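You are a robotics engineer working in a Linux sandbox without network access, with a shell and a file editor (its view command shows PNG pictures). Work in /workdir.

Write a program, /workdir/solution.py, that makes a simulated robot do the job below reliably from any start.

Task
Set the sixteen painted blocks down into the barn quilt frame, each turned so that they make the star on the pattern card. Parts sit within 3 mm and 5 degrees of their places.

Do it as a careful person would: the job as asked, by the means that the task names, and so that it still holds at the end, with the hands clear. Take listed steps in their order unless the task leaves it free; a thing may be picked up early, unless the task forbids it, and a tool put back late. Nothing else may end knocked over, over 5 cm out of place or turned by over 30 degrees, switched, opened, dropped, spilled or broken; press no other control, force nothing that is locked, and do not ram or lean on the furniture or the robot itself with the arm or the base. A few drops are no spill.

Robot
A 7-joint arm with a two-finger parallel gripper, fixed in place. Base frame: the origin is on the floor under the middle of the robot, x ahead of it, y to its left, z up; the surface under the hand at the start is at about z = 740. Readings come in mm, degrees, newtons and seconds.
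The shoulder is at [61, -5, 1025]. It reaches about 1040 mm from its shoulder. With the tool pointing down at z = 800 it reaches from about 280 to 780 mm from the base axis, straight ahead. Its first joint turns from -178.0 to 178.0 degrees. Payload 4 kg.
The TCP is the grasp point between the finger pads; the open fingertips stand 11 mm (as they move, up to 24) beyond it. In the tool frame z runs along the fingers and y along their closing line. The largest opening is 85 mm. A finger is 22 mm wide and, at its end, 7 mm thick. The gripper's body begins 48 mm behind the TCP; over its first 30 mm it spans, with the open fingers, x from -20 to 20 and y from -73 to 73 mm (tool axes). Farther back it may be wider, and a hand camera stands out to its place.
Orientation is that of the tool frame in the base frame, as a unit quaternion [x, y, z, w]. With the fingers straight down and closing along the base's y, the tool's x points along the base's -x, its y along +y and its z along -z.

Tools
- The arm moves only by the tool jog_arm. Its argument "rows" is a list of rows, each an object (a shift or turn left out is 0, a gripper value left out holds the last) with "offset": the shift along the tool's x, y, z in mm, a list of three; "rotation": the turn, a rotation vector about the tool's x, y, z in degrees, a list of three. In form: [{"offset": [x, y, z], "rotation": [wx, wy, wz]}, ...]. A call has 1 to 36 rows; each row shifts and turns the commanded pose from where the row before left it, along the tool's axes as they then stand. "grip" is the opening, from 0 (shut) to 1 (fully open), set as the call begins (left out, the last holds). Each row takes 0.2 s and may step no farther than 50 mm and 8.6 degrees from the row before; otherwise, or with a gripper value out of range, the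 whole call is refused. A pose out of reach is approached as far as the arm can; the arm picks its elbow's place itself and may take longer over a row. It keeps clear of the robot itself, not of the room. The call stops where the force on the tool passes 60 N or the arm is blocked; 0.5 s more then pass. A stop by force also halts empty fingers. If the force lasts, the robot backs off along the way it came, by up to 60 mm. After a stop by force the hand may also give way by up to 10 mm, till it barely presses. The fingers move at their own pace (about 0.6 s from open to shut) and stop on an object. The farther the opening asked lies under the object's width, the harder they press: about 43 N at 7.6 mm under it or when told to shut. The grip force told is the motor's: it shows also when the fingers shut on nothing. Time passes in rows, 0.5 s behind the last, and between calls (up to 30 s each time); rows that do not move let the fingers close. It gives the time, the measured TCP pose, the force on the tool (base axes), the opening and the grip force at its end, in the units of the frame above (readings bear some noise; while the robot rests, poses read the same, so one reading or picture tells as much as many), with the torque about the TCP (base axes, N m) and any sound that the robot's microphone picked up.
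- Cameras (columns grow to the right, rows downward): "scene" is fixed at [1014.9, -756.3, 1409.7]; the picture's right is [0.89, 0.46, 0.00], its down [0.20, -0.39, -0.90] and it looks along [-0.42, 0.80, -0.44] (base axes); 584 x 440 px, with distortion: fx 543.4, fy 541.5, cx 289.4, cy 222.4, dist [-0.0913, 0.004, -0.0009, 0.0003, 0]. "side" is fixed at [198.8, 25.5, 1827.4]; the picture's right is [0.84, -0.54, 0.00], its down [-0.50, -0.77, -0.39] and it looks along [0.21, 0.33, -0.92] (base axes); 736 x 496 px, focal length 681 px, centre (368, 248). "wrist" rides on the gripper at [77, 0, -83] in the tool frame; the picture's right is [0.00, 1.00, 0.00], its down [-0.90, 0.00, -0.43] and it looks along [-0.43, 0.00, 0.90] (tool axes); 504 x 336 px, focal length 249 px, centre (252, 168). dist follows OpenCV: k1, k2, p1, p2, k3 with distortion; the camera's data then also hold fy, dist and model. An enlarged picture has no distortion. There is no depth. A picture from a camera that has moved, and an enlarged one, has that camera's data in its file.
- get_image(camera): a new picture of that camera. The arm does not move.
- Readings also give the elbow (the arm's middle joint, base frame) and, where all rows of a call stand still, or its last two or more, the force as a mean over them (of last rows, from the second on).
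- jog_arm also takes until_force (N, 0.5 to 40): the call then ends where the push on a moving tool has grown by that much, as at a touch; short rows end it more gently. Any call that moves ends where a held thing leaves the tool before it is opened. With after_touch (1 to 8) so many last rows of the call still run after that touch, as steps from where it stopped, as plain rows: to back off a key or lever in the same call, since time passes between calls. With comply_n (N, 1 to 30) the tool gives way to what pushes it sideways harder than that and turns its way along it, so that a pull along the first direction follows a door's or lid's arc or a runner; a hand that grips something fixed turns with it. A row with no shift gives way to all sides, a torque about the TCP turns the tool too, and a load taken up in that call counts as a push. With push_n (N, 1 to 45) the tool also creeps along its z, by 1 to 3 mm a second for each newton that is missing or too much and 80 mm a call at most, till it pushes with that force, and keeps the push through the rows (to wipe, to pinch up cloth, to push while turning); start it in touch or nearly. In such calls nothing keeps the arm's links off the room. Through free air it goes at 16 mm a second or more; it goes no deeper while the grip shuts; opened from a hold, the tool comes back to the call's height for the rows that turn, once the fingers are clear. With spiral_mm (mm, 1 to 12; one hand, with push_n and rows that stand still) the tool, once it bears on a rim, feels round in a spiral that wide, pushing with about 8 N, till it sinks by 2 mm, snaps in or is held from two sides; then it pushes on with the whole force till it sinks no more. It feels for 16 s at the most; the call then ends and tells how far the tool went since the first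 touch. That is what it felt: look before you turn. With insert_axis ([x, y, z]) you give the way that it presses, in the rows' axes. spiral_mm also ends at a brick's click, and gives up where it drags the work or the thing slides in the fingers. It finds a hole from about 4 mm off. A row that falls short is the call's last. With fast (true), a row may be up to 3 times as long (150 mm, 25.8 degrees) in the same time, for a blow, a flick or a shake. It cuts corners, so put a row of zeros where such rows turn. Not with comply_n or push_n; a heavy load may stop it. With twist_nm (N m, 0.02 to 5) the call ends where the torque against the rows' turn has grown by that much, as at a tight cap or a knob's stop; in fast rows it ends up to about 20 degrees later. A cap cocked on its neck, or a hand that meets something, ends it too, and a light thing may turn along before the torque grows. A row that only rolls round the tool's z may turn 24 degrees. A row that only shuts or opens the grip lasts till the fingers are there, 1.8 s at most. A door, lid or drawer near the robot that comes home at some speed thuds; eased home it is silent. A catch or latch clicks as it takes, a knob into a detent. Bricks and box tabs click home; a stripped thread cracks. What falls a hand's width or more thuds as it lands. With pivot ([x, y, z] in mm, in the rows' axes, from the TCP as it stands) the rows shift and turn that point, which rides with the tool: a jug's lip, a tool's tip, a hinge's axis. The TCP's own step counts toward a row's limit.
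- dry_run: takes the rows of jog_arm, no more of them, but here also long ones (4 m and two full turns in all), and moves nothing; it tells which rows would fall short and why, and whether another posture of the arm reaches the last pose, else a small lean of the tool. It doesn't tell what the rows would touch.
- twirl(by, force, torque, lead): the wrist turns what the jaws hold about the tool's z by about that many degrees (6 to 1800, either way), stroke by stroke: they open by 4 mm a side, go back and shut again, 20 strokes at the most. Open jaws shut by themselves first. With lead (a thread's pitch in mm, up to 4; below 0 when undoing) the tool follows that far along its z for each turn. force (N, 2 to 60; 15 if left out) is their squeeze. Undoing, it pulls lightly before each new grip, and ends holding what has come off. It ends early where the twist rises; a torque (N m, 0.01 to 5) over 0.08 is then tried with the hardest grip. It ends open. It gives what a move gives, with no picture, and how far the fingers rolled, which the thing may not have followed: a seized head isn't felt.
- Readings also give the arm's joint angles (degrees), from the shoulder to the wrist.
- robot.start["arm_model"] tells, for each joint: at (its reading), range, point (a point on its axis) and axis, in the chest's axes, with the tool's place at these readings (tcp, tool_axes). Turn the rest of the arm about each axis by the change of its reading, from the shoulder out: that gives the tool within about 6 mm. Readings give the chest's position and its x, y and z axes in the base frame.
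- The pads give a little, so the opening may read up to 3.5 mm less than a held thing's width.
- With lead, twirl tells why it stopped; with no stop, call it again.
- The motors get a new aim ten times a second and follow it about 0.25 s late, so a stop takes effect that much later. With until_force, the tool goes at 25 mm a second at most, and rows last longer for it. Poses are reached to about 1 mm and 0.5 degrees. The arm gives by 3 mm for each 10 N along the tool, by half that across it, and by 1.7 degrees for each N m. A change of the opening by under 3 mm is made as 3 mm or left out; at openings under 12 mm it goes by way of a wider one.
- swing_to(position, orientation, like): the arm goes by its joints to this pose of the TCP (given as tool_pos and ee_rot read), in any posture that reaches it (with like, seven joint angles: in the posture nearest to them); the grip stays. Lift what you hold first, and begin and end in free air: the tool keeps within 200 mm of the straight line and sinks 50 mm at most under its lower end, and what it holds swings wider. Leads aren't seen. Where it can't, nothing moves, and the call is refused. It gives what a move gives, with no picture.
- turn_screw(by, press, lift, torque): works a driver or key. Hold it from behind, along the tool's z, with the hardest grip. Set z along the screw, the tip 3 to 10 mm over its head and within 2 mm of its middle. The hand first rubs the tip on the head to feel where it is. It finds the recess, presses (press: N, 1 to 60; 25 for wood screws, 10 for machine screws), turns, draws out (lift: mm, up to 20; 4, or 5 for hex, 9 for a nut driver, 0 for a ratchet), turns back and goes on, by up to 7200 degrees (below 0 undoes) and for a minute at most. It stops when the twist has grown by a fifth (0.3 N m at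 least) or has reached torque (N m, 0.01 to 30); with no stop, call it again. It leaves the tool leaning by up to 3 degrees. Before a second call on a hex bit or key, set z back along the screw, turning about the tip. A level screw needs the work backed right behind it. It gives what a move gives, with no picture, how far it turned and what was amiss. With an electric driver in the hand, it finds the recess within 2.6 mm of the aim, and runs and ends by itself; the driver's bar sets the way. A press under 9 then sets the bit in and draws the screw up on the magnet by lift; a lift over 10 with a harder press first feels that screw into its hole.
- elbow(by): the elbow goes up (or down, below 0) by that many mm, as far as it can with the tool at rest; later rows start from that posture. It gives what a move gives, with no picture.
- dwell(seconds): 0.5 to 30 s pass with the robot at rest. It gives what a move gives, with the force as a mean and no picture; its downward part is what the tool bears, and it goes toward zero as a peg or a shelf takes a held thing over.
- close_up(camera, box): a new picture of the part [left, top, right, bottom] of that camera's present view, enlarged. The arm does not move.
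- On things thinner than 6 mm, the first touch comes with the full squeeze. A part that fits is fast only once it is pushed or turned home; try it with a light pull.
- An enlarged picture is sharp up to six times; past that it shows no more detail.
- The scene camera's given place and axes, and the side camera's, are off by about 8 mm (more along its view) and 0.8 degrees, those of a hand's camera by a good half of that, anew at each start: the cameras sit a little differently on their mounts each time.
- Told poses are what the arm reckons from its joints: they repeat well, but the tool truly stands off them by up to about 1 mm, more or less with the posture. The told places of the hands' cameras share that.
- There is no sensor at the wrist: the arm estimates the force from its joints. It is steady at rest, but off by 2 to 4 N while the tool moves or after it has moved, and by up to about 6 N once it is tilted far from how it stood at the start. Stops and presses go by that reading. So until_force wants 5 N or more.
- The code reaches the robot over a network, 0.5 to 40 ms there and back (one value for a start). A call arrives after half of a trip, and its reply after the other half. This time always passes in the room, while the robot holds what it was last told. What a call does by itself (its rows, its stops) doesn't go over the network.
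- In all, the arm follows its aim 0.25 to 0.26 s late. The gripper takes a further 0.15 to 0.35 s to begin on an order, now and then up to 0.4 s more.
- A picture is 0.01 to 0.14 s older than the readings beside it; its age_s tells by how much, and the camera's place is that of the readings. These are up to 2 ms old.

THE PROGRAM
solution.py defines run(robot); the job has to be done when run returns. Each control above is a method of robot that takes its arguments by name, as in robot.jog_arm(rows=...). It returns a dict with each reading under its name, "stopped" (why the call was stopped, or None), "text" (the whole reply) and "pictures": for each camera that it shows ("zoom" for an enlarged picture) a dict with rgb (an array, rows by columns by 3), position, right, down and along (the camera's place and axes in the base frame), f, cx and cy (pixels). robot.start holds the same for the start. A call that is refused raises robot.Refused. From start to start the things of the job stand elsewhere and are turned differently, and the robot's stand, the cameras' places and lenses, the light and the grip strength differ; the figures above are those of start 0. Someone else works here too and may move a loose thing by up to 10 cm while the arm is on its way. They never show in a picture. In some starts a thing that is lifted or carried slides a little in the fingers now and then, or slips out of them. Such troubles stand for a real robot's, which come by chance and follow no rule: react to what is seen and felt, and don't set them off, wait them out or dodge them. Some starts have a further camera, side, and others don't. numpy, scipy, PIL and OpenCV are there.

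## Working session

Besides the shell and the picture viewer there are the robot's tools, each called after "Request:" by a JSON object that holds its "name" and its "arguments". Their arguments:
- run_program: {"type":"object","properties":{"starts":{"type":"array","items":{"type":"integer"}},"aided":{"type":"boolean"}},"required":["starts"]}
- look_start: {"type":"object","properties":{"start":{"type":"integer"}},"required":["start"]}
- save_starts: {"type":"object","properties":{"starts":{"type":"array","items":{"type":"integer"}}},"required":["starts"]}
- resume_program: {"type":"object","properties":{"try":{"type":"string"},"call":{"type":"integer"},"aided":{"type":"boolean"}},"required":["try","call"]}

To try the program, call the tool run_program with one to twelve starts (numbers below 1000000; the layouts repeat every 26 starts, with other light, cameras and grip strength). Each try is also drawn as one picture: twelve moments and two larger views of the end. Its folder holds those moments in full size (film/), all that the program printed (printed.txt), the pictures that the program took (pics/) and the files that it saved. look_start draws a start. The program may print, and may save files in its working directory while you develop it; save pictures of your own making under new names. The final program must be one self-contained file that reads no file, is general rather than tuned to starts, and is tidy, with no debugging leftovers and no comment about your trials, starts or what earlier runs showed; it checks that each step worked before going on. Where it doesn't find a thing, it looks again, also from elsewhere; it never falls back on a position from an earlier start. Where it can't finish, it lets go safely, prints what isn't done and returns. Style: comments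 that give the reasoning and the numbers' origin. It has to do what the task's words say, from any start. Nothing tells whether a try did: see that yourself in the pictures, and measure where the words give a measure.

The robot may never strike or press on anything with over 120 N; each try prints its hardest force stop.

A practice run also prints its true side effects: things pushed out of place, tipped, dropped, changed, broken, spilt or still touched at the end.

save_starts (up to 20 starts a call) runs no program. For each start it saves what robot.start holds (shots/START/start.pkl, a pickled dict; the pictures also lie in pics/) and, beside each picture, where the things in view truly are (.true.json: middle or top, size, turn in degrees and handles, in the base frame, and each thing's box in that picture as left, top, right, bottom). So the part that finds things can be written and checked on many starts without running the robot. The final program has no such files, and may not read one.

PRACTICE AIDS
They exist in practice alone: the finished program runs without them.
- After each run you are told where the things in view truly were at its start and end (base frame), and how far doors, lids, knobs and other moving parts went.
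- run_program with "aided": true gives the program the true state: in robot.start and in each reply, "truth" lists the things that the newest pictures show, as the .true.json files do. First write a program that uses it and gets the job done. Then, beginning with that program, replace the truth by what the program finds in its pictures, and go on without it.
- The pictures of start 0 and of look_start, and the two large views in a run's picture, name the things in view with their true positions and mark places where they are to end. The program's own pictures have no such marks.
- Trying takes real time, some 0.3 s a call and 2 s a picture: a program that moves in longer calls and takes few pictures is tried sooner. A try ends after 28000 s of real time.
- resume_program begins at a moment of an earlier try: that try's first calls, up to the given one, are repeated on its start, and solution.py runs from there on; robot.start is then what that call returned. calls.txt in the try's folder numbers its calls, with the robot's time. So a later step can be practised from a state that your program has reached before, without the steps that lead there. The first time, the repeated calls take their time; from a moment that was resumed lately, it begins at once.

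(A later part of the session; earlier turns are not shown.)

View /workdir/tmp/rect.png

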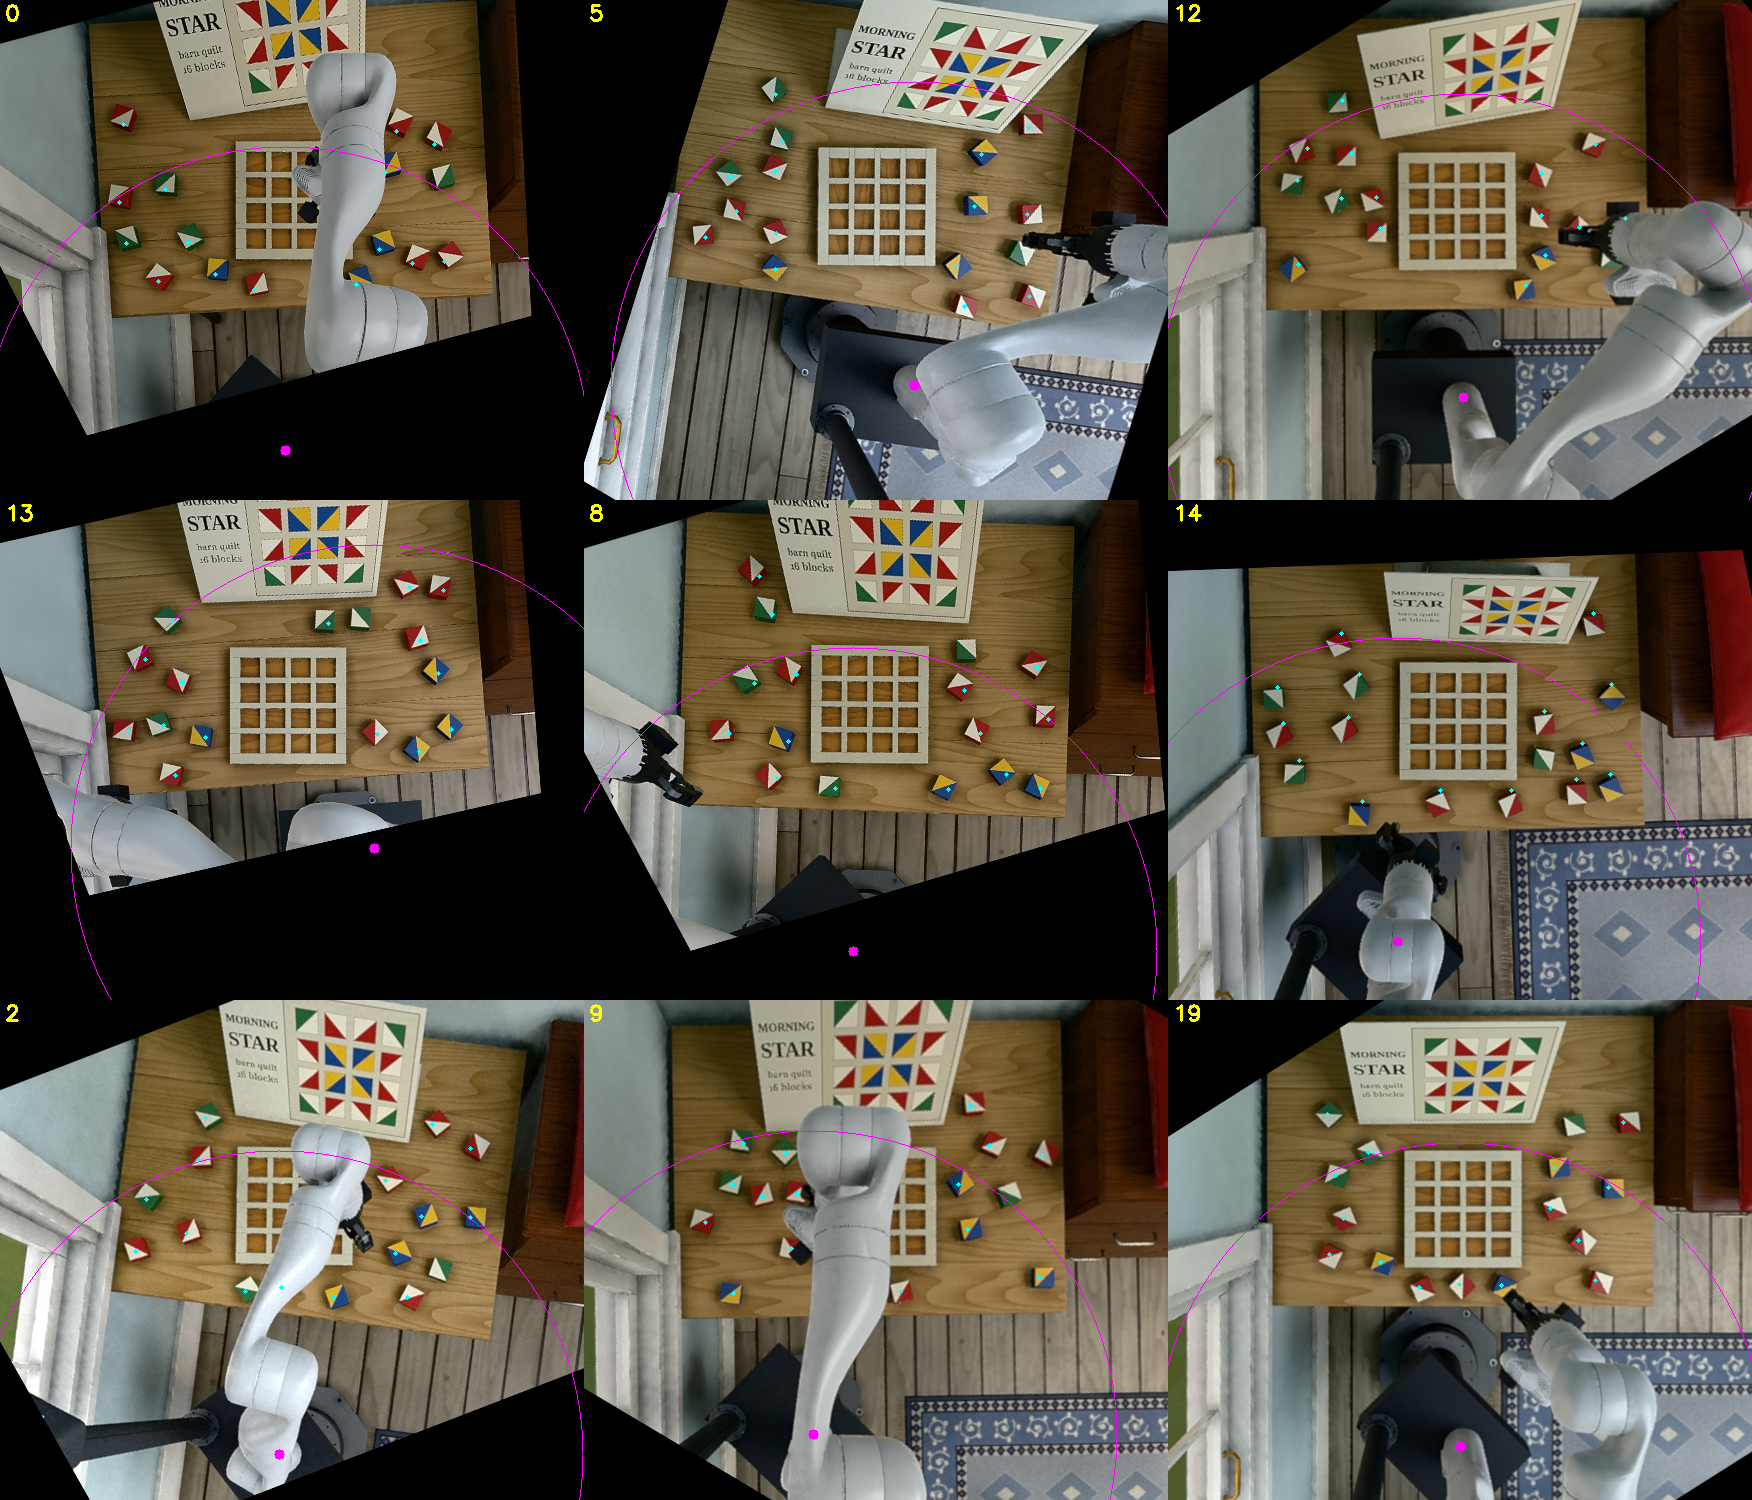

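```bash
cd /workdir && cat > solution.py <<'E'
import numpy as np, pickle, time
from scipy.spatial.transform import Rotation as Rot
def pose(r): return Rot.from_quat(r['ee_rot']).as_matrix(), np.array(r['tool_pos'],float)
def down(yaw):
    a=np.radians(yaw); x=np.array([np.cos(a),np.sin(a),0]); z=np.array([0,0,-1.]); return np.stack([x,np.cross(z,x),z],1)
def rows(R0,p0,R1,p1,step=45,rs=8):
    w=Rot.from_matrix(R0.T@R1).as_rotvec(degrees=True)
    n=int(max(1,np.ceil(np.linalg.norm(p1-p0)/step),np.ceil(np.linalg.norm(w)/rs)))
    out=[];R=R0
    for i in range(n):
        out.append({'offset':(R.T@((p1-p0)/n)).tolist(),'rotation':(w/n).tolist()}); R=R@Rot.from_rotvec(w/n,degrees=True).as_matrix()
    return out
def run(robot):
    log=[]
    r=robot.start
    print([a for a in dir(robot) if not a.startswith('_')])
    print(len(r['truth']), r['truth'] if isinstance(r['truth'],list) else {k:len(v) for k,v in r['truth'].items()})
    def go(R,p,**k):
        nonlocal r
        t=time.time()
        r=robot.jog_arm(rows=rows(*pose(r),R,np.array(p,float)),**k)
        print('GO',p,round(time.time()-t,2),list(r.keys()),list(r.get('pictures',{})));print(r['text'])
    def pic(name,cam='wrist',box=None):
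        t=time.time()
        q=robot.get_image(camera=cam) if box is None else robot.close_up(camera=cam,box=box)
        print('PIC',name,round(time.time()-t,2),{c:{a:(b.shape if a=='rgb' else b) for a,b in p.items()} for c,p in q['pictures'].items()}, q['text'])
        log.append((name,q))
    c=np.array([502,377.]); az=42
    fw=np.array([np.cos(np.radians(az)),np.sin(np.radians(az))])
    go(down(az+180),[*(c-fw*20),960]); pic('a'); pic('az',box=[0,0,504,336]); pic('az2',box=[168,56,336,168])
    pic('s','scene',[230,180,400,290]);pic('card','scene',[340,90,510,260])
    print(robot.dry_run(rows=[{'offset':[0,0,100]},{'offset':[-300,0,0]},{'rotation':[0,0,170]}]))
    print(robot.dry_run(rows=[{'rotation':[0,0,100]},{'rotation':[0,0,100]},{'rotation':[0,0,100]}]))
    print(robot.dry_run(rows=[{'rotation':[0,0,-100]},{'rotation':[0,0,-100]},{'rotation':[0,0,-100]}]))
    go(down(az+180),[*(c-fw*20),830]); pic('b'); pic('bz',box=[126,50,378,218])
    go(down(az+180),[*(c-fw*20),830],grip=0.55); pic('c')
    go(down(az+90),[*(c-fw*20),900]); pic('d')
    go(down(az+0),[*(c-fw*20),900]); pic('e')
    r=robot.jog_arm(rows=[{}],grip=0); print(r['text']); pic('f')
    r=robot.jog_arm(rows=[{'offset':[0,0,0]}]*3,grip=1); print(r['text'])
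    pickle.dump(log,open('log.pkl','wb'))
E
```

```text
(no output)
```

Request:
{"name": "run_program", "arguments": {"starts": [0], "aided": true}}

```text
start 0: the program ran to its end; ended at 14 s after 21 calls; force stops 0; side effects: none; picture: runs/004_start0/film.png
truly, at the start (base frame, mm): barn quilt frame middle [502.0, 377.0, 750.0], turned -48.0 degrees; quilt block middle [569.0, 155.0, 751.0], turned 149.0 degrees; quilt block middle [716.0, 267.0, 751.0], turned 57.0 degrees; quilt block middle [262.0, 407.0, 751.0], turned -143.0 degrees; quilt block middle [470.0, 140.0, 751.0], turned -27.0 degrees; quilt block middle [237.0, 694.0, 751.0], turned -148.0 degrees; quilt block middle [298.0, 313.0, 751.0], turned 54.0 degrees; quilt block middle [652.0, 18.0, 751.0], turned -13.0 degrees; quilt block middle [382.0, 812.0, 751.0], turned 24.0 degrees; quilt block middle [807.0, 313.0, 751.0], turned -165.0 degrees; quilt block middle [597.0, 72.0, 751.0], turned -158.0 degrees; quilt block middle [844.0, 225.0, 751.0], turned -77.0 degrees; quilt block middle [157.0, 497.0, 751.0], turned -176.0 degrees; quilt block middle [276.0, 506.0, 751.0], turned -19.0 degrees; quilt block middle [175.0, 615.0, 751.0], turned 146.0 degrees; quilt block middle [332.0, 632.0, 751.0], turned 38.0 degrees
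truly, at the end (base frame, mm): barn quilt frame middle [502.0, 377.0, 750.0], turned -48.0 degrees; quilt block middle [569.0, 155.0, 751.0], turned 149.0 degrees; quilt block middle [716.0, 267.0, 751.0], turned 57.0 degrees; quilt block middle [262.0, 407.0, 751.0], turned -143.0 degrees; quilt block middle [470.0, 140.0, 751.0], turned -27.0 degrees; quilt block middle [237.0, 694.0, 751.0], turned -148.0 degrees; quilt block middle [298.0, 313.0, 751.0], turned 54.0 degrees; quilt block middle [652.0, 18.0, 751.0], turned -13.0 degrees; quilt block middle [382.0, 812.0, 751.0], turned 24.0 degrees; quilt block middle [807.0, 313.0, 751.0], turned -165.0 degrees; quilt block middle [597.0, 72.0, 751.0], turned -158.0 degrees; quilt block middle [844.0, 225.0, 751.0], turned -77.0 degrees; quilt block middle [157.0, 497.0, 751.0], turned -176.0 degrees; quilt block middle [276.0, 506.0, 751.0], turned -19.0 degrees; quilt block middle [175.0, 615.0, 751.0], turned 146.0 degrees; quilt block middle [332.0, 632.0, 751.0], turned 38.0 degrees
.0, 0.0], [0.0, 0.0, 1.0]]
PIC d 0.47 {'wrist': {'position': array([435.5, 421.9, 983.7]), 'right': array([0.7479, 0.6638, 0.0027]), 'down': array([ 0.598 , -0.6755,  0.4315]), 'along': array([ 0.2882, -0.3211, -0.9022]), 'f': 249.0, 'cx': 252.0, 'cy': 168.0, 'age_s': 0.029, 'rgb': (336, 504, 3)}} taken
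GO [np.float64(487.1371034904521), np.float64(363.61738787282286), 900] 1.83 ['stopped', 'text', 't', 'tool_pos', 'ee_rot', 'ft_force', 'wrist_torque', 'gripper_width', 'grip_force', 'joint angles', 'elbow', "joints allow a turn about the tool's z of", 'chest position', 'chest axes', 'truth', 'pictures'] []
t: 10.5
tool_pos: [486.7, 364.1, 899.5]
ee_rot: [0.934, 0.358, 0.0, -0.003]
ft_force: [-1.9, -0.7, -0.7]
wrist_torque: [0.13, -0.29, -0.06]
gripper_width: 47.2
grip_force: 0.1
joint angles: [45.0, 41.0, 9.1, 74.4, -6.9, 65.1, 6.8]
elbow: [259.0, 192.1, 1342.0]
joints allow a turn about the tool's z of: [210.0, -210.0]
chest position: [0.0, 0.1, 1024.9]
chest axes: [[1.0, 0.0, 0.0], [0.0, 1.0, 0.0], [0.0, 0.0, 1.0]]
PIC e 0.36 {'wrist': {'position': array([544. , 416.2, 982.2]), 'right': array([ 0.6694, -0.743 , -0.0054]), 'down': array([-0.6695, -0.6064,  0.4291]), 'along': array([-0.3221, -0.2836, -0.9033]), 'f': 249.0, 'cx': 252.0, 'cy': 168.0, 'age_s': 0.026, 'rgb': (336, 504, 3)}} taken
t: 11.9
tool_pos: [486.7, 364.0, 899.4]
ee_rot: [0.933, 0.359, -0.001, -0.003]
ft_force: [-1.9, -0.6, -0.6]
mean force: [-1.93, -0.69, -0.6]
wrist_torque: [0.11, -0.29, -0.06]
gripper_width: 0.0
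grip_force: 34.7
joint angles: [45.1, 41.0, 9.0, 74.4, -6.8, 65.1, 6.7]
elbow: [259.0, 192.1, 1342.0]
joints allow a turn about the tool's z of: [210.0, -210.0]
chest position: [0.0, 0.1, 1024.9]
chest axes: [[1.0, 0.0, 0.0], [0.0, 1.0, 0.0], [0.0, 0.0, 1.0]]
PIC f 0.3 {'wrist': {'position': array([544. , 416.2, 982.1]), 'right': array([ 0.6692, -0.7431, -0.0051]), 'down': array([-0.6697, -0.6061,  0.4293]), 'along': array([-0.3222, -0.2838, -0.9032]), 'f': 249.0, 'cx': 252.0, 'cy': 168.0, 'age_s': 0.045, 'rgb': (336, 504, 3)}} taken
t: 13.8
tool_pos: [486.7, 364.0, 899.4]
ee_rot: [0.933, 0.359, 0.0, -0.003]
ft_force: [-2.0, -0.7, -0.6]
mean force: [-1.93, -0.71, -0.6]
wrist_torque: [0.13, -0.3, -0.06]
gripper_width: 84.8
grip_force: 0.0
joint angles: [45.0, 41.0, 9.0, 74.4, -6.8, 65.1, 6.7]
elbow: [259.0, 192.1, 1342.0]
joints allow a turn about the tool's z of: [210.0, -210.0]
chest position: [0.0, 0.1, 1024.9]
chest axes: [[1.0, 0.0, 0.0], [0.0, 1.0, 0.0], [0.0, 0.0, 1.0]]
```

```bash
cd /workdir && ls runs/004_start0 runs/004_start0/pics; cut -c1-420 runs/004_start0/printed.txt | grep -v -e chest -e '^PIC' | head -70; cat runs/004_start0/calls.txt | cut -c1-150 | head -8
```

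```text
runs/004_start0:
calls.txt
film
film.png
log.pkl
pics
printed.txt
solution.py

runs/004_start0/pics:
000_scene.json
000_scene.png
000_side.json
000_side.png
000_wrist.json
000_wrist.png
002_wrist.json
002_wrist.png
003_zoom.json
003_zoom.png
004_zoom.json
004_zoom.png
005_zoom.json
005_zoom.png
006_zoom.json
006_zoom.png
011_wrist.json
011_wrist.png
012_zoom.json
012_zoom.png
014_wrist.json
014_wrist.png
017_wrist.json
017_wrist.png
019_wrist.json
019_wrist.png
021_wrist.json
021_wrist.png
['Refused', 'start']
16 [{'name': 'barn quilt frame', 'centre': [502.0, 377.0, 750.0], 'size': [276.0, 276.0, 21.0], 'yaw': -48.0, 'tilt': 0, 'foot_top_z': [740.0, 761.0]}, {'name': 'quilt block', 'centre': [569.0, 155.0, 751.0], 'size': [46.0, 46.0, 22.0], 'yaw': 149.0, 'tilt': 0, 'foot_top_z': [740.0, 762.0]}, {'name': 'quilt block', 'centre': [716.0, 267.0, 751.0], 'size': [46.0, 46.0, 22.0], 'yaw': 57.0, 'tilt': 0, 'foot_top_z': [740
t: 1.9
tool_pos: [486.9, 363.7, 958.8]
ee_rot: [-0.358, 0.934, 0.0, 0.0]
ft_force: [-1.3, -1.7, 1.7]
wrist_torque: [0.26, -0.31, -0.24]
gripper_width: 85.2
grip_force: 0.1
joint angles: [22.4, 43.0, -37.1, 67.3, 25.0, 77.3, 164.8]
elbow: [324.9, 101.9, 1335.1]
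joints allow a turn about the tool's z of: [360.0, -20.0]
{'stopped': None, 'text': 'would fall short: row 2, 3 (row 2: joint 7 at its end (1 is at the shoulder); short by 146.0 mm and 0.0 degrees; no clear posture reaches the last pose from here)', 'would fall short': 'row 2, 3 (row 2: joint 7 at its end (1 is at the shoulder); short by 146.0 mm and 0.0 degrees; no clear posture reaches the last pose from here)', 'truth': [{'name': 'barn quilt frame', 'centre': [502.0, 377
{'stopped': None, 'text': 'every row is in reach', 'every row is in reach': '', 'truth': [{'name': 'barn quilt frame', 'centre': [502.0, 377.0, 750.0], 'size': [276.0, 276.0, 21.0], 'yaw': -48.0, 'tilt': 0, 'foot_top_z': [740.0, 761.0]}, {'name': 'quilt block', 'centre': [569.0, 155.0, 751.0], 'size': [46.0, 46.0, 22.0], 'yaw': 149.0, 'tilt': 0, 'foot_top_z': [740.0, 762.0]}, {'name': 'quilt block', 'centre': [716.0,
{'stopped': None, 'text': 'would fall short: row 1, 2, 3 (row 1: joint 6, 7 at its end (1 is at the shoulder); short by 2.0 mm and 61.0 degrees; another posture of the arm reaches the last pose)', 'would fall short': 'row 1, 2, 3 (row 1: joint 6, 7 at its end (1 is at the shoulder); short by 2.0 mm and 61.0 degrees; another posture of the arm reaches the last pose)', 'truth': [{'name': 'barn quilt frame', 'centre': [
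t: 3.2
tool_pos: [487.6, 364.5, 831.4]
ee_rot: [-0.357, 0.934, 0.0, 0.0]
ft_force: [-1.0, -1.8, 0.0]
wrist_torque: [0.39, -0.23, 0.06]
gripper_width: 85.2
grip_force: 0.0
joint angles: [22.7, 50.9, -34.1, 77.6, 30.0, 60.5, 160.2]
elbow: [361.9, 119.1, 1293.0]
joints allow a turn about the tool's z of: [360.0, -30.0]
t: 4.6
tool_pos: [486.9, 362.6, 829.0]
ee_rot: [-0.362, 0.932, 0.0, 0.0]
ft_force: [-2.2, -1.5, 0.9]
wrist_torque: [0.26, -0.39, 0.07]
gripper_width: 47.2
grip_force: 0.1
joint angles: [22.5, 51.0, -34.2, 78.0, 30.2, 60.2, 160.6]
elbow: [363.0, 117.9, 1291.9]
joints allow a turn about the tool's z of: [360.0, -30.0]
t: 7.6
tool_pos: [487.4, 363.7, 901.1]
ee_rot: [0.41, 0.912, 0.001, 0.002]
ft_force: [-2.1, -0.4, -0.3]
wrist_torque: [0.21, -0.35, -0.15]
gripper_width: 47.2
grip_force: 0.1
joint angles: [33.2, 41.8, -13.4, 73.7, 9.9, 65.4, 84.3]
elbow: [297.0, 148.0, 1340.0]
joints allow a turn about the tool's z of: [300.0, -120.0]
t: 10.5
tool_pos: [486.7, 364.1, 899.5]
ee_rot: [0.934, 0.358, 0.0, -0.003]
ft_force: [-1.9, -0.7, -0.7]
wrist_torque: [0.13, -0.29, -0.06]
gripper_width: 47.2
grip_force: 0.1
joint angles: [45.0, 41.0, 9.1, 74.4, -6.9, 65.1, 6.8]
elbow: [259.0, 192.1, 1342.0]
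joints allow a turn about the tool's z of: [210.0, -210.0]
t: 11.9
tool_pos: [486.7, 364.0, 899.4]
ee_rot: [0.933, 0.359, -0.001, -0.003]
ft_force: [-1.9, -0.6, -0.6]
mean force: [-1.93, -0.69, -0.6]
wrist_torque: [0.11, -0.29, -0.06]
gripper_width: 0.0
grip_force: 34.7
joint angles: [45.1, 41.0, 9.0, 74.4, -6.8, 65.1, 6.7]
elbow: [259.0, 192.1, 1342.0]
joints allow a turn about the tool's z of: [210.0, -210.0]
t: 13.8
tool_pos: [486.7, 364.0, 899.4]
ee_rot: [0.933, 0.359, 0.0, -0.003]
ft_force: [-2.0, -0.7, -0.6]
1 1.9 s jog_arm
2 1.9 s get_image
3 2.0 s close_up
4 2.0 s close_up
5 2.0 s close_up
6 2.0 s close_up
7 2.1 s dry_run
8 2.1 s dry_run
```

```bash
cd /workdir && python3 - <<'E'
import pickle,cv2,numpy as np
L=pickle.load(open('runs/004_start0/log.pkl','rb'))
for n,q in L:
    for c,p in q['pictures'].items(): print(n,c,{a:(b.shape if a=='rgb' else b) for a,b in p.items()})
D={n:list(q['pictures'].values())[0]['rgb'] for n,q in L}
def r(a): return cv2.resize(a,(600,400),interpolation=cv2.INTER_AREA)
cv2.imwrite('tmp/a.png',np.vstack([np.hstack([r(D[k]) for k in row]) for row in (['a','az','az2'],['s','card','b'],['bz','c','f'])])[...,::-1])
E
```

```text
a wrist {'position': array([ 429.4,  313.3, 1041.8]), 'right': array([-6.675e-01,  7.446e-01, -3.000e-04]), 'down': array([0.6719, 0.6026, 0.4305]), 'along': array([ 0.3207,  0.2872, -0.9026]), 'f': 249.0, 'cx': 252.0, 'cy': 168.0, 'age_s': 0.03, 'rgb': (336, 504, 3)}
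az zoom {'position': array([ 429.4,  313.3, 1041.9]), 'right': array([-6.673e-01,  7.447e-01, -3.000e-04]), 'down': array([0.672 , 0.6024, 0.4307]), 'along': array([ 0.3209,  0.2872, -0.9025]), 'f': 249.0, 'cx': 252.0, 'cy': 168.0, 'age_s': 0.037, 'rgb': (336, 504, 3)}
az2 zoom {'position': array([ 429.4,  313.2, 1041.9]), 'right': array([-6.672e-01,  7.448e-01, -2.000e-04]), 'down': array([0.6721, 0.6022, 0.4308]), 'along': array([ 0.321 ,  0.2873, -0.9025]), 'f': 747.0, 'cx': 252.0, 'cy': 336.0, 'age_s': 0.034, 'rgb': (336, 504, 3)}
s zoom {'position': array([1014.9, -756.3, 1409.7]), 'right': array([0.8861, 0.4636, 0.    ]), 'down': array([ 0.204 , -0.39  , -0.8979]), 'along': array([-0.4162,  0.7956, -0.4401]), 'f': 1857.9, 'cx': 203.7, 'cy': 177.7, 'age_s': 0.033, 'rgb': (443, 584, 3)}
card zoom {'position': array([1014.9, -756.3, 1409.7]), 'right': array([0.8861, 0.4636, 0.    ]), 'down': array([ 0.204 , -0.39  , -0.8979]), 'along': array([-0.4162,  0.7956, -0.4401]), 'f': 1383.2, 'cx': -59.1, 'cy': 344.8, 'age_s': 0.04, 'rgb': (443, 584, 3)}
b wrist {'position': array([429.7, 313.7, 914.2]), 'right': array([-6.664e-01,  7.456e-01, -5.000e-04]), 'down': array([0.6728, 0.6015, 0.4309]), 'along': array([ 0.3216,  0.2867, -0.9024]), 'f': 249.0, 'cx': 252.0, 'cy': 168.0, 'age_s': 0.016, 'rgb': (336, 504, 3)}
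bz zoom {'position': array([429.7, 313.6, 914.1]), 'right': array([-6.664e-01,  7.456e-01, -5.000e-04]), 'down': array([0.6728, 0.6016, 0.4307]), 'along': array([ 0.3214,  0.2866, -0.9026]), 'f': 498.0, 'cx': 252.0, 'cy': 236.0, 'age_s': 0.036, 'rgb': (336, 504, 3)}
c wrist {'position': array([429.7, 311.9, 911.9]), 'right': array([-6.730e-01,  7.396e-01,  2.000e-04]), 'down': array([0.6678, 0.6075, 0.4303]), 'along': array([ 0.3181,  0.2897, -0.9027]), 'f': 249.0, 'cx': 252.0, 'cy': 168.0, 'age_s': 0.031, 'rgb': (336, 504, 3)}
d wrist {'position': array([435.5, 421.9, 983.7]), 'right': array([0.7479, 0.6638, 0.0027]), 'down': array([ 0.598 , -0.6755,  0.4315]), 'along': array([ 0.2882, -0.3211, -0.9022]), 'f': 249.0, 'cx': 252.0, 'cy': 168.0, 'age_s': 0.029, 'rgb': (336, 504, 3)}
e wrist {'position': array([544. , 416.2, 982.2]), 'right': array([ 0.6694, -0.743 , -0.0054]), 'down': array([-0.6695, -0.6064,  0.4291]), 'along': array([-0.3221, -0.2836, -0.9033]), 'f': 249.0, 'cx': 252.0, 'cy': 168.0, 'age_s': 0.026, 'rgb': (336, 504, 3)}
f wrist {'position': array([544. , 416.2, 982.1]), 'right': array([ 0.6692, -0.7431, -0.0051]), 'down': array([-0.6697, -0.6061,  0.4293]), 'along': array([-0.3222, -0.2838, -0.9032]), 'f': 249.0, 'cx': 252.0, 'cy': 168.0, 'age_s': 0.045, 'rgb': (336, 504, 3)}
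```

View /workdir/tmp/a.png

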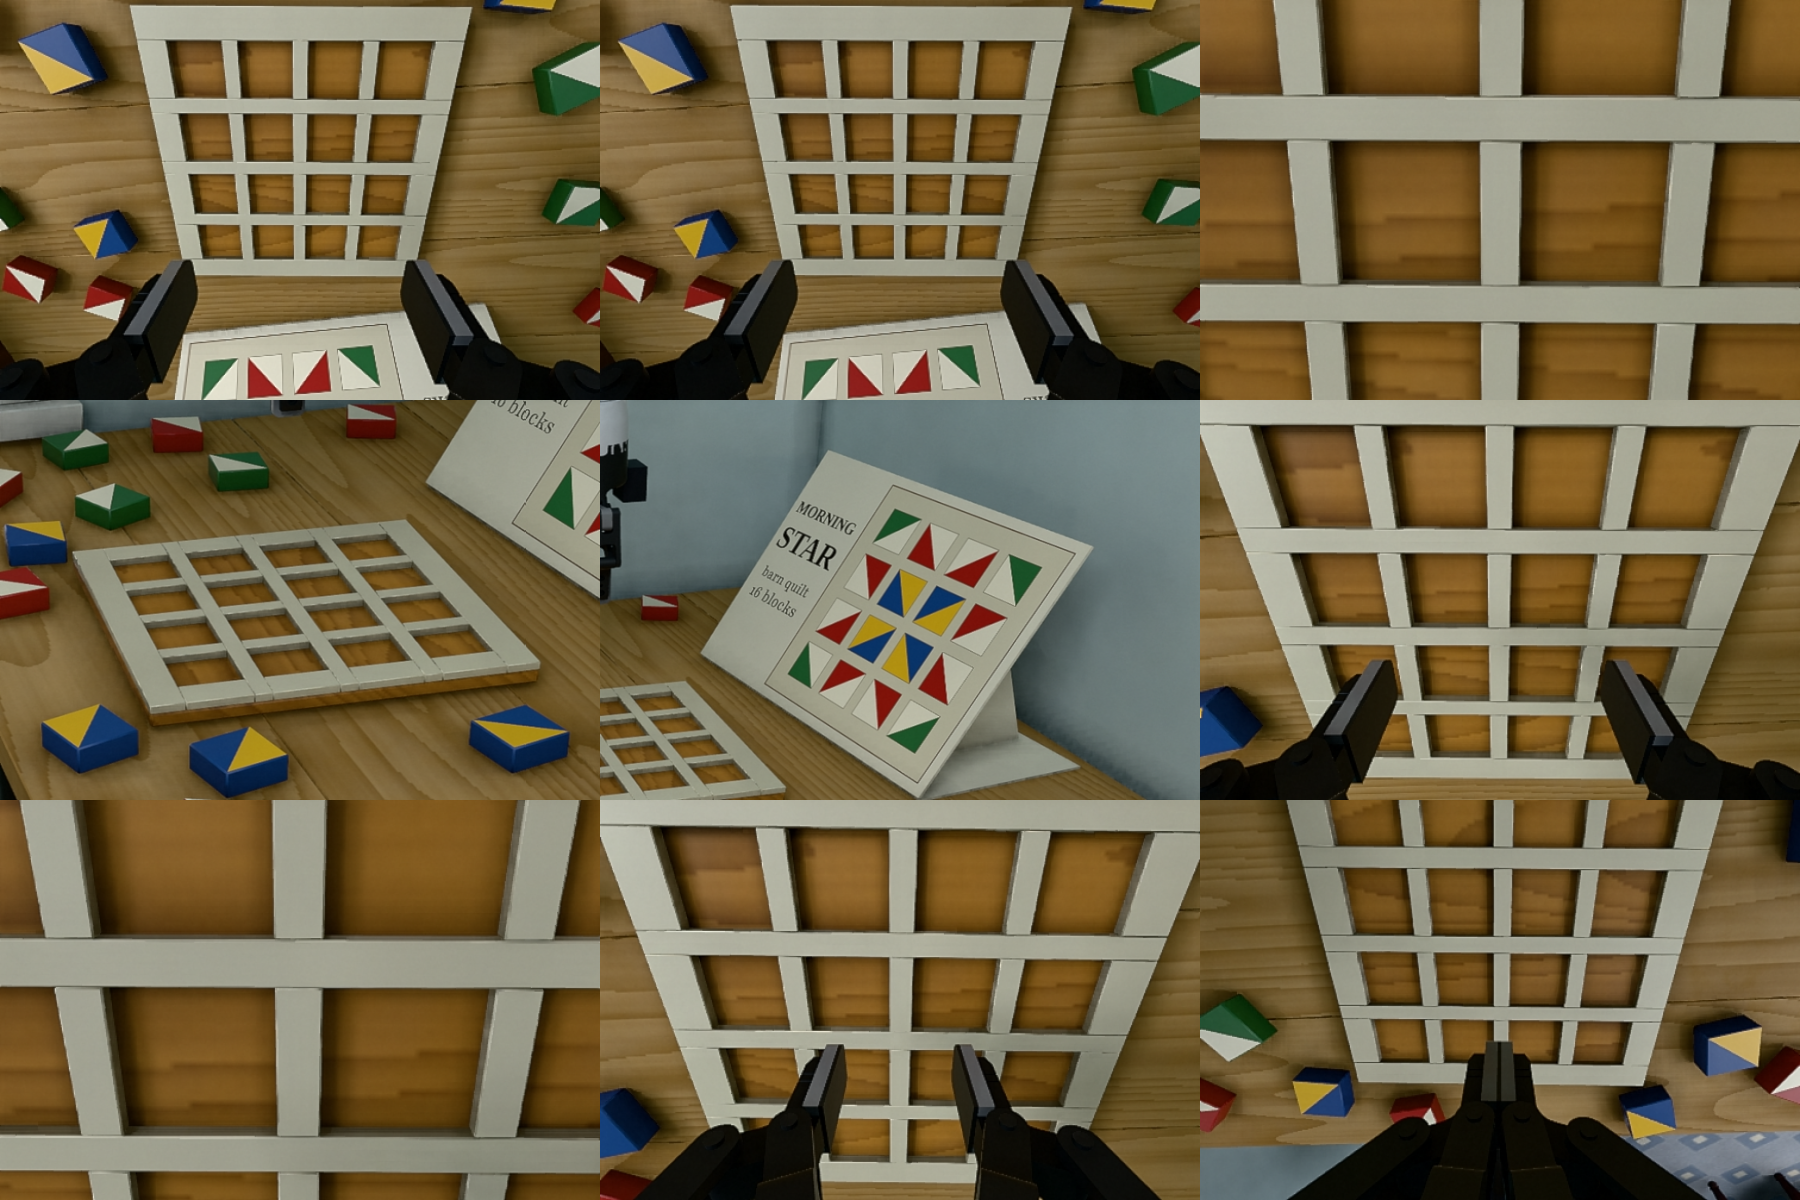

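```bash
cd /workdir && cat > solution.py <<'E'
import numpy as np, pickle, time
from scipy.spatial.transform import Rotation as Rot
np.set_printoptions(precision=2,suppress=True)
def pose(r): return Rot.from_quat(r['ee_rot']).as_matrix(), np.array(r['tool_pos'],float)
def down(yaw):
    a=np.radians(yaw); x=np.array([np.cos(a),np.sin(a),0]); z=np.array([0,0,-1.]); return np.stack([x,np.cross(z,x),z],1)
def rows(R0,p0,R1,p1,step=45,rs=8):
    w=Rot.from_matrix(R0.T@R1).as_rotvec(degrees=True)
    n=int(max(1,np.ceil(np.linalg.norm(p1-p0)/step),np.ceil(np.linalg.norm(w)/rs)))
    out=[];R=R0
    for i in range(n):
        out.append({'offset':(R.T@((p1-p0)/n)).tolist(),'rotation':(w/n).tolist()}); R=R@Rot.from_rotvec(w/n,degrees=True).as_matrix()
    return out
def run(robot):
    log=[]
    r=robot.start; cmd=pose(r)
    def go(R,p,step=45,extra=0,**k):
        nonlocal r,cmd
        p=np.array(p,float)
        r=robot.jog_arm(rows=rows(*cmd,R,p,step)+[{}]*extra,**k); cmd=(R,p)
        Rm,pm=pose(r)
        print('t',r['t'],'to',p,'err',pm-p,Rot.from_matrix(Rm@R.T).as_rotvec(degrees=True),'F',r['ft_force'],'w',r['gripper_width'],r['grip_force'],r['stopped'],np.round(r['joint angles']))
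    def pic(name,cam='wrist',box=None):
        q=robot.get_image(camera=cam) if box is None else robot.close_up(camera=cam,box=box)
        log.append((name,q))
        return q
    c=np.array([502,377.]); az=42
    fw=np.array([np.cos(np.radians(az)),np.sin(np.radians(az))]); rt=np.array([fw[1],-fw[0]])
    go(down(90),[*c,900]);go(down(28),[*c,900]); pic('side','scene',[200,40,390,230])
    go(down(-62),[*c,900]); pic('front','scene',[200,40,390,230])
    go(down(-62),[*c,900],grip=0.62,extra=4); pic('front2','scene',[250,130,340,220])
    R=down(az); p=np.array([*c,830.])
    go(R,p)
    for k in range(3): go(R,p)
    for d in ([.3,0,0],[.3,0,0],[.3,0,0],[-.5,0,0],[-.5,0,0],[0,.5,0],[0,.5,0],[0,-1,0],[1,0,0],[0,0,-10],[0,0,-10],[0,0,20]):
        p=p+d; go(R,p)
    p=p+[0,0,-20]; go(R,p,step=4); p=p+[0,0,20]; go(R,p,step=4)
    p=p+[0,0,-20]; go(R,p,until_force=8); p=p+[0,0,20]; go(R,p)
    for a in (0.5,1,1.5,0): go(down(az+a),p)
    # grasp
    R=down(-27+90); b=np.array([470,140.])
    go(R,[*b,870],grip=0.8); pic('h1'); go(R,[*b,830]); pic('h2')
    go(R,[*b,772],until_force=8); pic('h3')
    go(R,[*b,772],grip=0.4,extra=5); pic('h4'); pic('g','scene',[220,220,300,300])
    go(R,[*b,830]); pic('h5')
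    t=c-30*fw+30*rt; R=down(az)
    go(R,[*t,830]); pic('h6'); go(R,[*t,798]); pic('h7')
    go(R,[*t,775],until_force=8); pic('h8'); print(r['text'])
    cmd=(R,cmd[1]); go(R,cmd[1]); go(R,cmd[1],grip=0.62,extra=4); pic('h9')
    go(R,[*t,830]); pic('h10')
    print(r['truth'][:5])
    pickle.dump(log,open('log.pkl','wb'))
E
```

```text
(no output)
```

Request:
{"name": "run_program", "arguments": {"starts": [0], "aided": true}}

```text
start 0: the program ran to its end; ended at 50 s after 53 calls; force stops 0; side effects: none; picture: runs/005_start0/film.png
truly, at the start (base frame, mm): barn quilt frame middle [502.0, 377.0, 750.0], turned -48.0 degrees; quilt block middle [569.0, 155.0, 751.0], turned 149.0 degrees; quilt block middle [716.0, 267.0, 751.0], turned 57.0 degrees; quilt block middle [262.0, 407.0, 751.0], turned -143.0 degrees; quilt block middle [470.0, 140.0, 751.0], turned -27.0 degrees; quilt block middle [237.0, 694.0, 751.0], turned -148.0 degrees; quilt block middle [298.0, 313.0, 751.0], turned 54.0 degrees; quilt block middle [652.0, 18.0, 751.0], turned -13.0 degrees; quilt block middle [382.0, 812.0, 751.0], turned 24.0 degrees; quilt block middle [807.0, 313.0, 751.0], turned -165.0 degrees; quilt block middle [597.0, 72.0, 751.0], turned -158.0 degrees; quilt block middle [844.0, 225.0, 751.0], turned -77.0 degrees; quilt block middle [157.0, 497.0, 751.0], turned -176.0 degrees; quilt block middle [276.0, 506.0, 751.0], turned -19.0 degrees; quilt block middle [175.0, 615.0, 751.0], turned 146.0 degrees; quilt block middle [332.0, 632.0, 751.0], turned 38.0 degrees
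truly, at the end (base frame, mm): barn quilt frame middle [502.0, 377.0, 750.0], turned -48.0 degrees; quilt block middle [569.0, 155.0, 751.0], turned 149.0 degrees; quilt block middle [716.0, 267.0, 751.0], turned 57.0 degrees; quilt block middle [262.0, 407.0, 751.0], turned -143.0 degrees; quilt block middle [500.0, 334.0, 765.0], turned -48.0 degrees; quilt block middle [237.0, 694.0, 751.0], turned -148.0 degrees; quilt block middle [298.0, 313.0, 751.0], turned 54.0 degrees; quilt block middle [652.0, 18.0, 751.0], turned -13.0 degrees; quilt block middle [382.0, 812.0, 751.0], turned 24.0 degrees; quilt block middle [807.0, 313.0, 751.0], turned -165.0 degrees; quilt block middle [597.0, 72.0, 751.0], turned -158.0 degrees; quilt block middle [844.0, 225.0, 751.0], turned -77.0 degrees; quilt block middle [157.0, 497.0, 751.0], turned -176.0 degrees; quilt block middle [276.0, 506.0, 751.0], turned -19.0 degrees; quilt block middle [175.0, 615.0, 751.0], turned 146.0 degrees; quilt block middle [332.0, 632.0, 751.0], turned 38.0 degrees
F [-2.1, -2.0, 2.3] w 46.0 42.8 None [ 18.  40.  -1. 109.   0.  32.  44.]
t 40.9 to [470. 140. 830.] err [-0.8 -0.4  0.4] [ 0.2   0.12 -0.23] F [-1.7, -0.2, -0.6] w 46.0 43.1 None [ 18.  33.  -1. 106.   1.  41.  44.]
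t 43.2 to [499.78 334.63 830.  ] err [-0.18 -0.43  0.1 ] [ 0.04 -0.11  0.09] F [-1.9, -2.7, -0.6] w 46.0 42.4 None [41. 45.  6. 81. -5. 54.  9.]
t 44.0 to [499.78 334.63 798.  ] err [ 0.22 -0.93  0.2 ] [ 0.04 -0.11  0.09] F [-2.5, -2.7, 1.6] w 46.0 43.0 None [40. 47.  6. 83. -6. 50.  9.]
t 45.3 to [499.78 334.63 775.  ] err [-0.38 -0.83 16.9 ] [ 0.19 -0.17  0.09] F [-2.8, -0.9, 1.9] w 46.0 42.7 stopped in row 1: the force on the tool changed by as much as was asked; the commanded pose now lies on the row's line, as far along as the tool got [40. 48.  6. 83. -6. 49.  9.]
t: 45.3
tool_pos: [499.4, 333.8, 791.9]
ee_rot: [0.933, 0.359, 0.002, -0.001]
ft_force: [-2.8, -0.9, 1.9]
wrist_torque: [0.18, -0.34, 0.02]
gripper_width: 46.0
grip_force: 42.7
joint angles: [40.3, 47.8, 5.6, 83.1, -5.5, 49.0, 9.2]
elbow: [301.9, 197.9, 1306.9]
joints allow a turn about the tool's z of: [220.0, -210.0]
chest position: [0.0, 0.1, 1024.9]
chest axes: [[1.0, 0.0, 0.0], [0.0, 1.0, 0.0], [0.0, 0.0, 1.0]]
stopped in row 1: the force on the tool changed by as much as was asked; the commanded pose now lies on the row's line, as far along as the tool got
t 46.8 to [499.78 334.63 775.  ] err [-0.28 -0.73 17.1 ] [0.07 0.15 0.09] F [-2.4, -2.5, 1.9] w 46.0 43.1 None [40. 48.  6. 82. -6. 50.  9.]
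t 48.7 to [499.78 334.63 775.  ] err [-0.28 -0.73 17.  ] [0.07 0.15 0.09] F [-2.6, -3.0, 1.5] w 52.8 0.1 None [40. 48.  6. 82. -6. 50.  9.]
t 49.7 to [499.78 334.63 830.  ] err [-0.48 -0.43 16.3 ] [-0.04  0.11 -0.06] F [-2.3, -2.0, 1.2] w 52.8 0.0 None [40. 44.  6. 80. -5. 57.  8.]
[{'name': 'barn quilt frame', 'centre': [502.0, 377.0, 750.0], 'size': [276.0, 276.0, 21.0], 'yaw': -48.0, 'tilt': 0, 'foot_top_z': [740.0, 761.0]}, {'name': 'quilt block', 'centre': [569.0, 155.0, 751.0], 'size': [46.0, 46.0, 22.0], 'yaw': 149.0, 'tilt': 0, 'foot_top_z': [740.0, 762.0]}, {'name': 'quilt block', 'centre': [716.0, 267.0, 751.0], 'size': [46.0, 46.0, 22.0], 'yaw': 57.0, 'tilt': 0, 'foot_top_z': [740.0, 762.0]}, {'name': 'quilt block', 'centre': [262.0, 407.0, 751.0], 'size': [46.0, 46.0, 22.0], 'yaw': -143.0, 'tilt': 0, 'foot_top_z': [740.0, 762.0]}, {'name': 'quilt block', 'centre': [500.0, 334.0, 765.0], 'size': [46.0, 46.0, 22.0], 'yaw': -48.0, 'tilt': 0, 'foot_top_z': [754.0, 776.0]}]
```

```bash
cd /workdir && grep '^t [0-9]' runs/005_start0/printed.txt | cut -c1-170 | head -34; python3 - <<'E'
import pickle,cv2,numpy as np
L=pickle.load(open('runs/005_start0/log.pkl','rb'))
D={n:list(q['pictures'].values())[0]['rgb'] for n,q in L}
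def r(a,s=(600,400)): return cv2.resize(a,s,interpolation=cv2.INTER_AREA)
top=np.hstack([r(D[k],(450,450)) for k in ['side','front','front2','g']])
cv2.imwrite('tmp/a.png',np.vstack([top]+[np.hstack([r(D[k]) for k in row]) for row in (['h2','h3','h4'],['h6','h7','h8'])])[...,::-1])
E
```

```text
t 3.0 to [502. 377. 900.] err [0.3 0.1 0.3] [-0.24  0.08  0.  ] F [-1.2, -1.0, 1.1] w 85.2 0.1 None [38. 44. -6. 68.  4. 68. 47.]
t 5.1 to [502. 377. 900.] err [ 0.4 -0.1  0.1] [-0.11 -0.03 -0.12] F [-1.6, -0.4, 1.3] w 85.2 0.1 None [46. 44. 10. 69. -8. 68. -7.]
t 8.0 to [502. 377. 900.] err [-0.5  0.1  0. ] [ 0.02  0.26 -0.1 ] F [-0.9, -1.7, 0.2] w 85.2 0.0 None [ 55.  46.  31.  70. -23.  71. -87.]
t 10.4 to [502. 377. 900.] err [-0.5  0.1  0. ] [ 0.02  0.26 -0.1 ] F [-0.8, -1.7, 0.2] w 53.2 0.1 None [ 55.  46.  31.  70. -23.  71. -87.]
t 13.5 to [502. 377. 830.] err [-0.5  0.8 -0.2] [-0.15  0.07  0.09] F [-2.3, 0.2, -0.2] w 53.2 0.1 None [43. 48.  5. 74. -4. 58.  4.]
t 14.2 to [502. 377. 830.] err [ 0.  -0.1 -0.2] [-0.17 -0.19 -0.16] F [-1.0, 0.0, 0.2] w 53.2 0.0 None [43. 48.  5. 74. -4. 58.  4.]
t 15.0 to [502. 377. 830.] err [ 0.   0.  -0.1] [-0.17 -0.19 -0.16] F [-0.9, 0.0, 0.1] w 53.2 0.1 None [43. 48.  5. 74. -4. 58.  4.]
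t 15.7 to [502. 377. 830.] err [ 0.  -0.1 -0.2] [-0.17 -0.19 -0.16] F [-1.0, 0.0, 0.2] w 53.2 0.0 None [43. 48.  5. 74. -4. 58.  4.]
t 16.4 to [502.3 377.  830. ] err [-0.3  0.  -0.2] [-0.17 -0.19 -0.16] F [-1.0, 0.0, 0.1] w 53.2 0.1 None [43. 48.  5. 74. -4. 58.  4.]
t 17.1 to [502.6 377.  830. ] err [-0.6  0.  -0.2] [-0.17 -0.19 -0.16] F [-1.0, 0.0, 0.2] w 53.2 0.0 None [43. 48.  5. 74. -4. 58.  4.]
t 17.9 to [502.9 377.  830. ] err [ 0.2  0.2 -0.3] [-0.17 -0.19 -0.16] F [-1.9, -0.2, 1.0] w 53.2 0.1 None [43. 48.  5. 74. -4. 58.  4.]
t 18.6 to [502.4 377.  830. ] err [-0.4  0.  -0.3] [-0.17 -0.19 -0.16] F [-1.8, -1.5, 0.0] w 53.2 0.1 None [43. 48.  5. 74. -4. 58.  4.]
t 19.3 to [501.9 377.  830. ] err [ 0.1 -0.1 -0.3] [-0.17 -0.19 -0.16] F [-1.8, -1.5, -0.1] w 53.2 0.1 None [43. 48.  5. 74. -4. 58.  4.]
t 20.0 to [501.9 377.5 830. ] err [-0.7  0.3  0. ] [-0.17 -0.19 -0.16] F [-1.7, -0.7, -0.5] w 53.2 0.0 None [43. 48.  5. 74. -4. 58.  4.]
t 20.8 to [501.9 378.  830. ] err [-0.7 -0.2 -0.2] [-0.17 -0.19 -0.16] F [-1.7, -0.8, -0.5] w 53.2 0.1 None [43. 48.  5. 74. -4. 58.  4.]
t 21.5 to [501.9 377.  830. ] err [ 0.1 -0.3 -0.5] [-0.17 -0.19 -0.16] F [-2.5, -0.1, -1.4] w 53.2 0.1 None [43. 48.  5. 74. -4. 58.  4.]
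t 22.2 to [502.9 377.  830. ] err [-1.  -0.1 -0.3] [-0.17 -0.19 -0.16] F [-2.4, 0.0, -1.4] w 53.2 0.0 None [43. 48.  5. 74. -4. 58.  4.]
t 22.9 to [502.9 377.  820. ] err [-0.1  0.6  0.4] [-0.07 -0.15 -0.16] F [-1.7, -1.3, 1.4] w 53.2 0.1 None [43. 49.  5. 74. -4. 57.  4.]
t 23.7 to [502.9 377.  810. ] err [-0.5  0.  -0.1] [-0.17 -0.19 -0.16] F [-2.2, -2.0, -0.7] w 53.2 0.0 None [43. 50.  4. 75. -4. 56.  4.]
t 24.4 to [502.9 377.  830. ] err [-0.7  0.1 -0.5] [-0.17 -0.19 -0.16] F [-2.9, -0.9, 1.2] w 53.2 0.0 None [43. 48.  4. 74. -4. 58.  4.]
t 25.9 to [502.9 377.  810. ] err [-0.9  0.3  0. ] [-0.17 -0.19 -0.16] F [-0.9, 0.0, 1.4] w 53.2 0.0 None [43. 50.  4. 75. -4. 56.  4.]
t 27.4 to [502.9 377.  830. ] err [-0.5  0.   0. ] [-0.07 -0.15 -0.16] F [-0.6, -0.3, 1.2] w 53.2 0.0 None [43. 48.  4. 74. -4. 58.  4.]
t 28.8 to [502.9 377.  810. ] err [-0.2 -0.8 -0.6] [-0.17 -0.19 -0.16] F [-1.8, -1.6, 0.6] w 53.2 0.0 None [43. 50.  5. 75. -5. 56.  5.]
t 29.5 to [502.9 377.  830. ] err [-0.6 -0.1  0.6] [-0.17 -0.19 -0.16] F [-2.6, -2.0, 0.1] w 53.2 0.1 None [43. 48.  5. 74. -4. 58.  5.]
t 30.2 to [502.9 377.  830. ] err [-0.4 -0.3  0.6] [-0.17 -0.19 -0.05] F [-2.2, -1.7, 1.0] w 53.2 0.1 None [43. 48.  5. 74. -4. 58.  5.]
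t 30.9 to [502.9 377.  830. ] err [-0.3 -0.3  0.6] [-0.17 -0.19 -0.08] F [-2.1, -1.6, 0.6] w 53.2 0.1 None [43. 48.  5. 74. -4. 58.  6.]
t 31.6 to [502.9 377.  830. ] err [-0.3 -0.3  0.6] [-0.17 -0.19 -0.07] F [-2.7, -1.1, -1.0] w 53.2 0.1 None [43. 48.  5. 74. -4. 58.  6.]
t 32.4 to [502.9 377.  830. ] err [-0.3 -0.3  0.7] [-0.17 -0.19 -0.06] F [-2.3, -2.0, -0.8] w 53.2 0.1 None [43. 48.  5. 74. -4. 58.  5.]
t 34.1 to [470. 140. 870.] err [-1.  -0.1  0.7] [ 0.41 -0.02 -0.07] F [-2.7, -2.6, 0.8] w 68.0 0.0 None [ 18.  29.  -1. 104.  -0.  47.  44.]
t 34.9 to [470. 140. 830.] err [-0.4 -0.5  0.7] [ 0.2   0.12 -0.23] F [-2.7, -1.9, -0.4] w 68.4 0.1 None [ 18.  33.  -1. 106.   0.  41.  44.]
t 37.7 to [470. 140. 772.] err [-0.9 -0.6  0.4] [ 0.2   0.12 -0.23] F [-1.9, -2.1, 2.6] w 68.0 0.0 None [ 18.  40.  -1. 109.   0.  32.  44.]
t 39.9 to [470. 140. 772.] err [-0.8 -0.5  0.5] [ 0.2   0.12 -0.23] F [-2.1, -2.0, 2.3] w 46.0 42.8 None [ 18.  40.  -1. 109.   0.  32.  44.]
t 40.9 to [470. 140. 830.] err [-0.8 -0.4  0.4] [ 0.2   0.12 -0.23] F [-1.7, -0.2, -0.6] w 46.0 43.1 None [ 18.  33.  -1. 106.   1.  41.  44.]
t 43.2 to [499.78 334.63 830.  ] err [-0.18 -0.43  0.1 ] [ 0.04 -0.11  0.09] F [-1.9, -2.7, -0.6] w 46.0 42.4 None [41. 45.  6. 81. -5. 54.  9.]
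```

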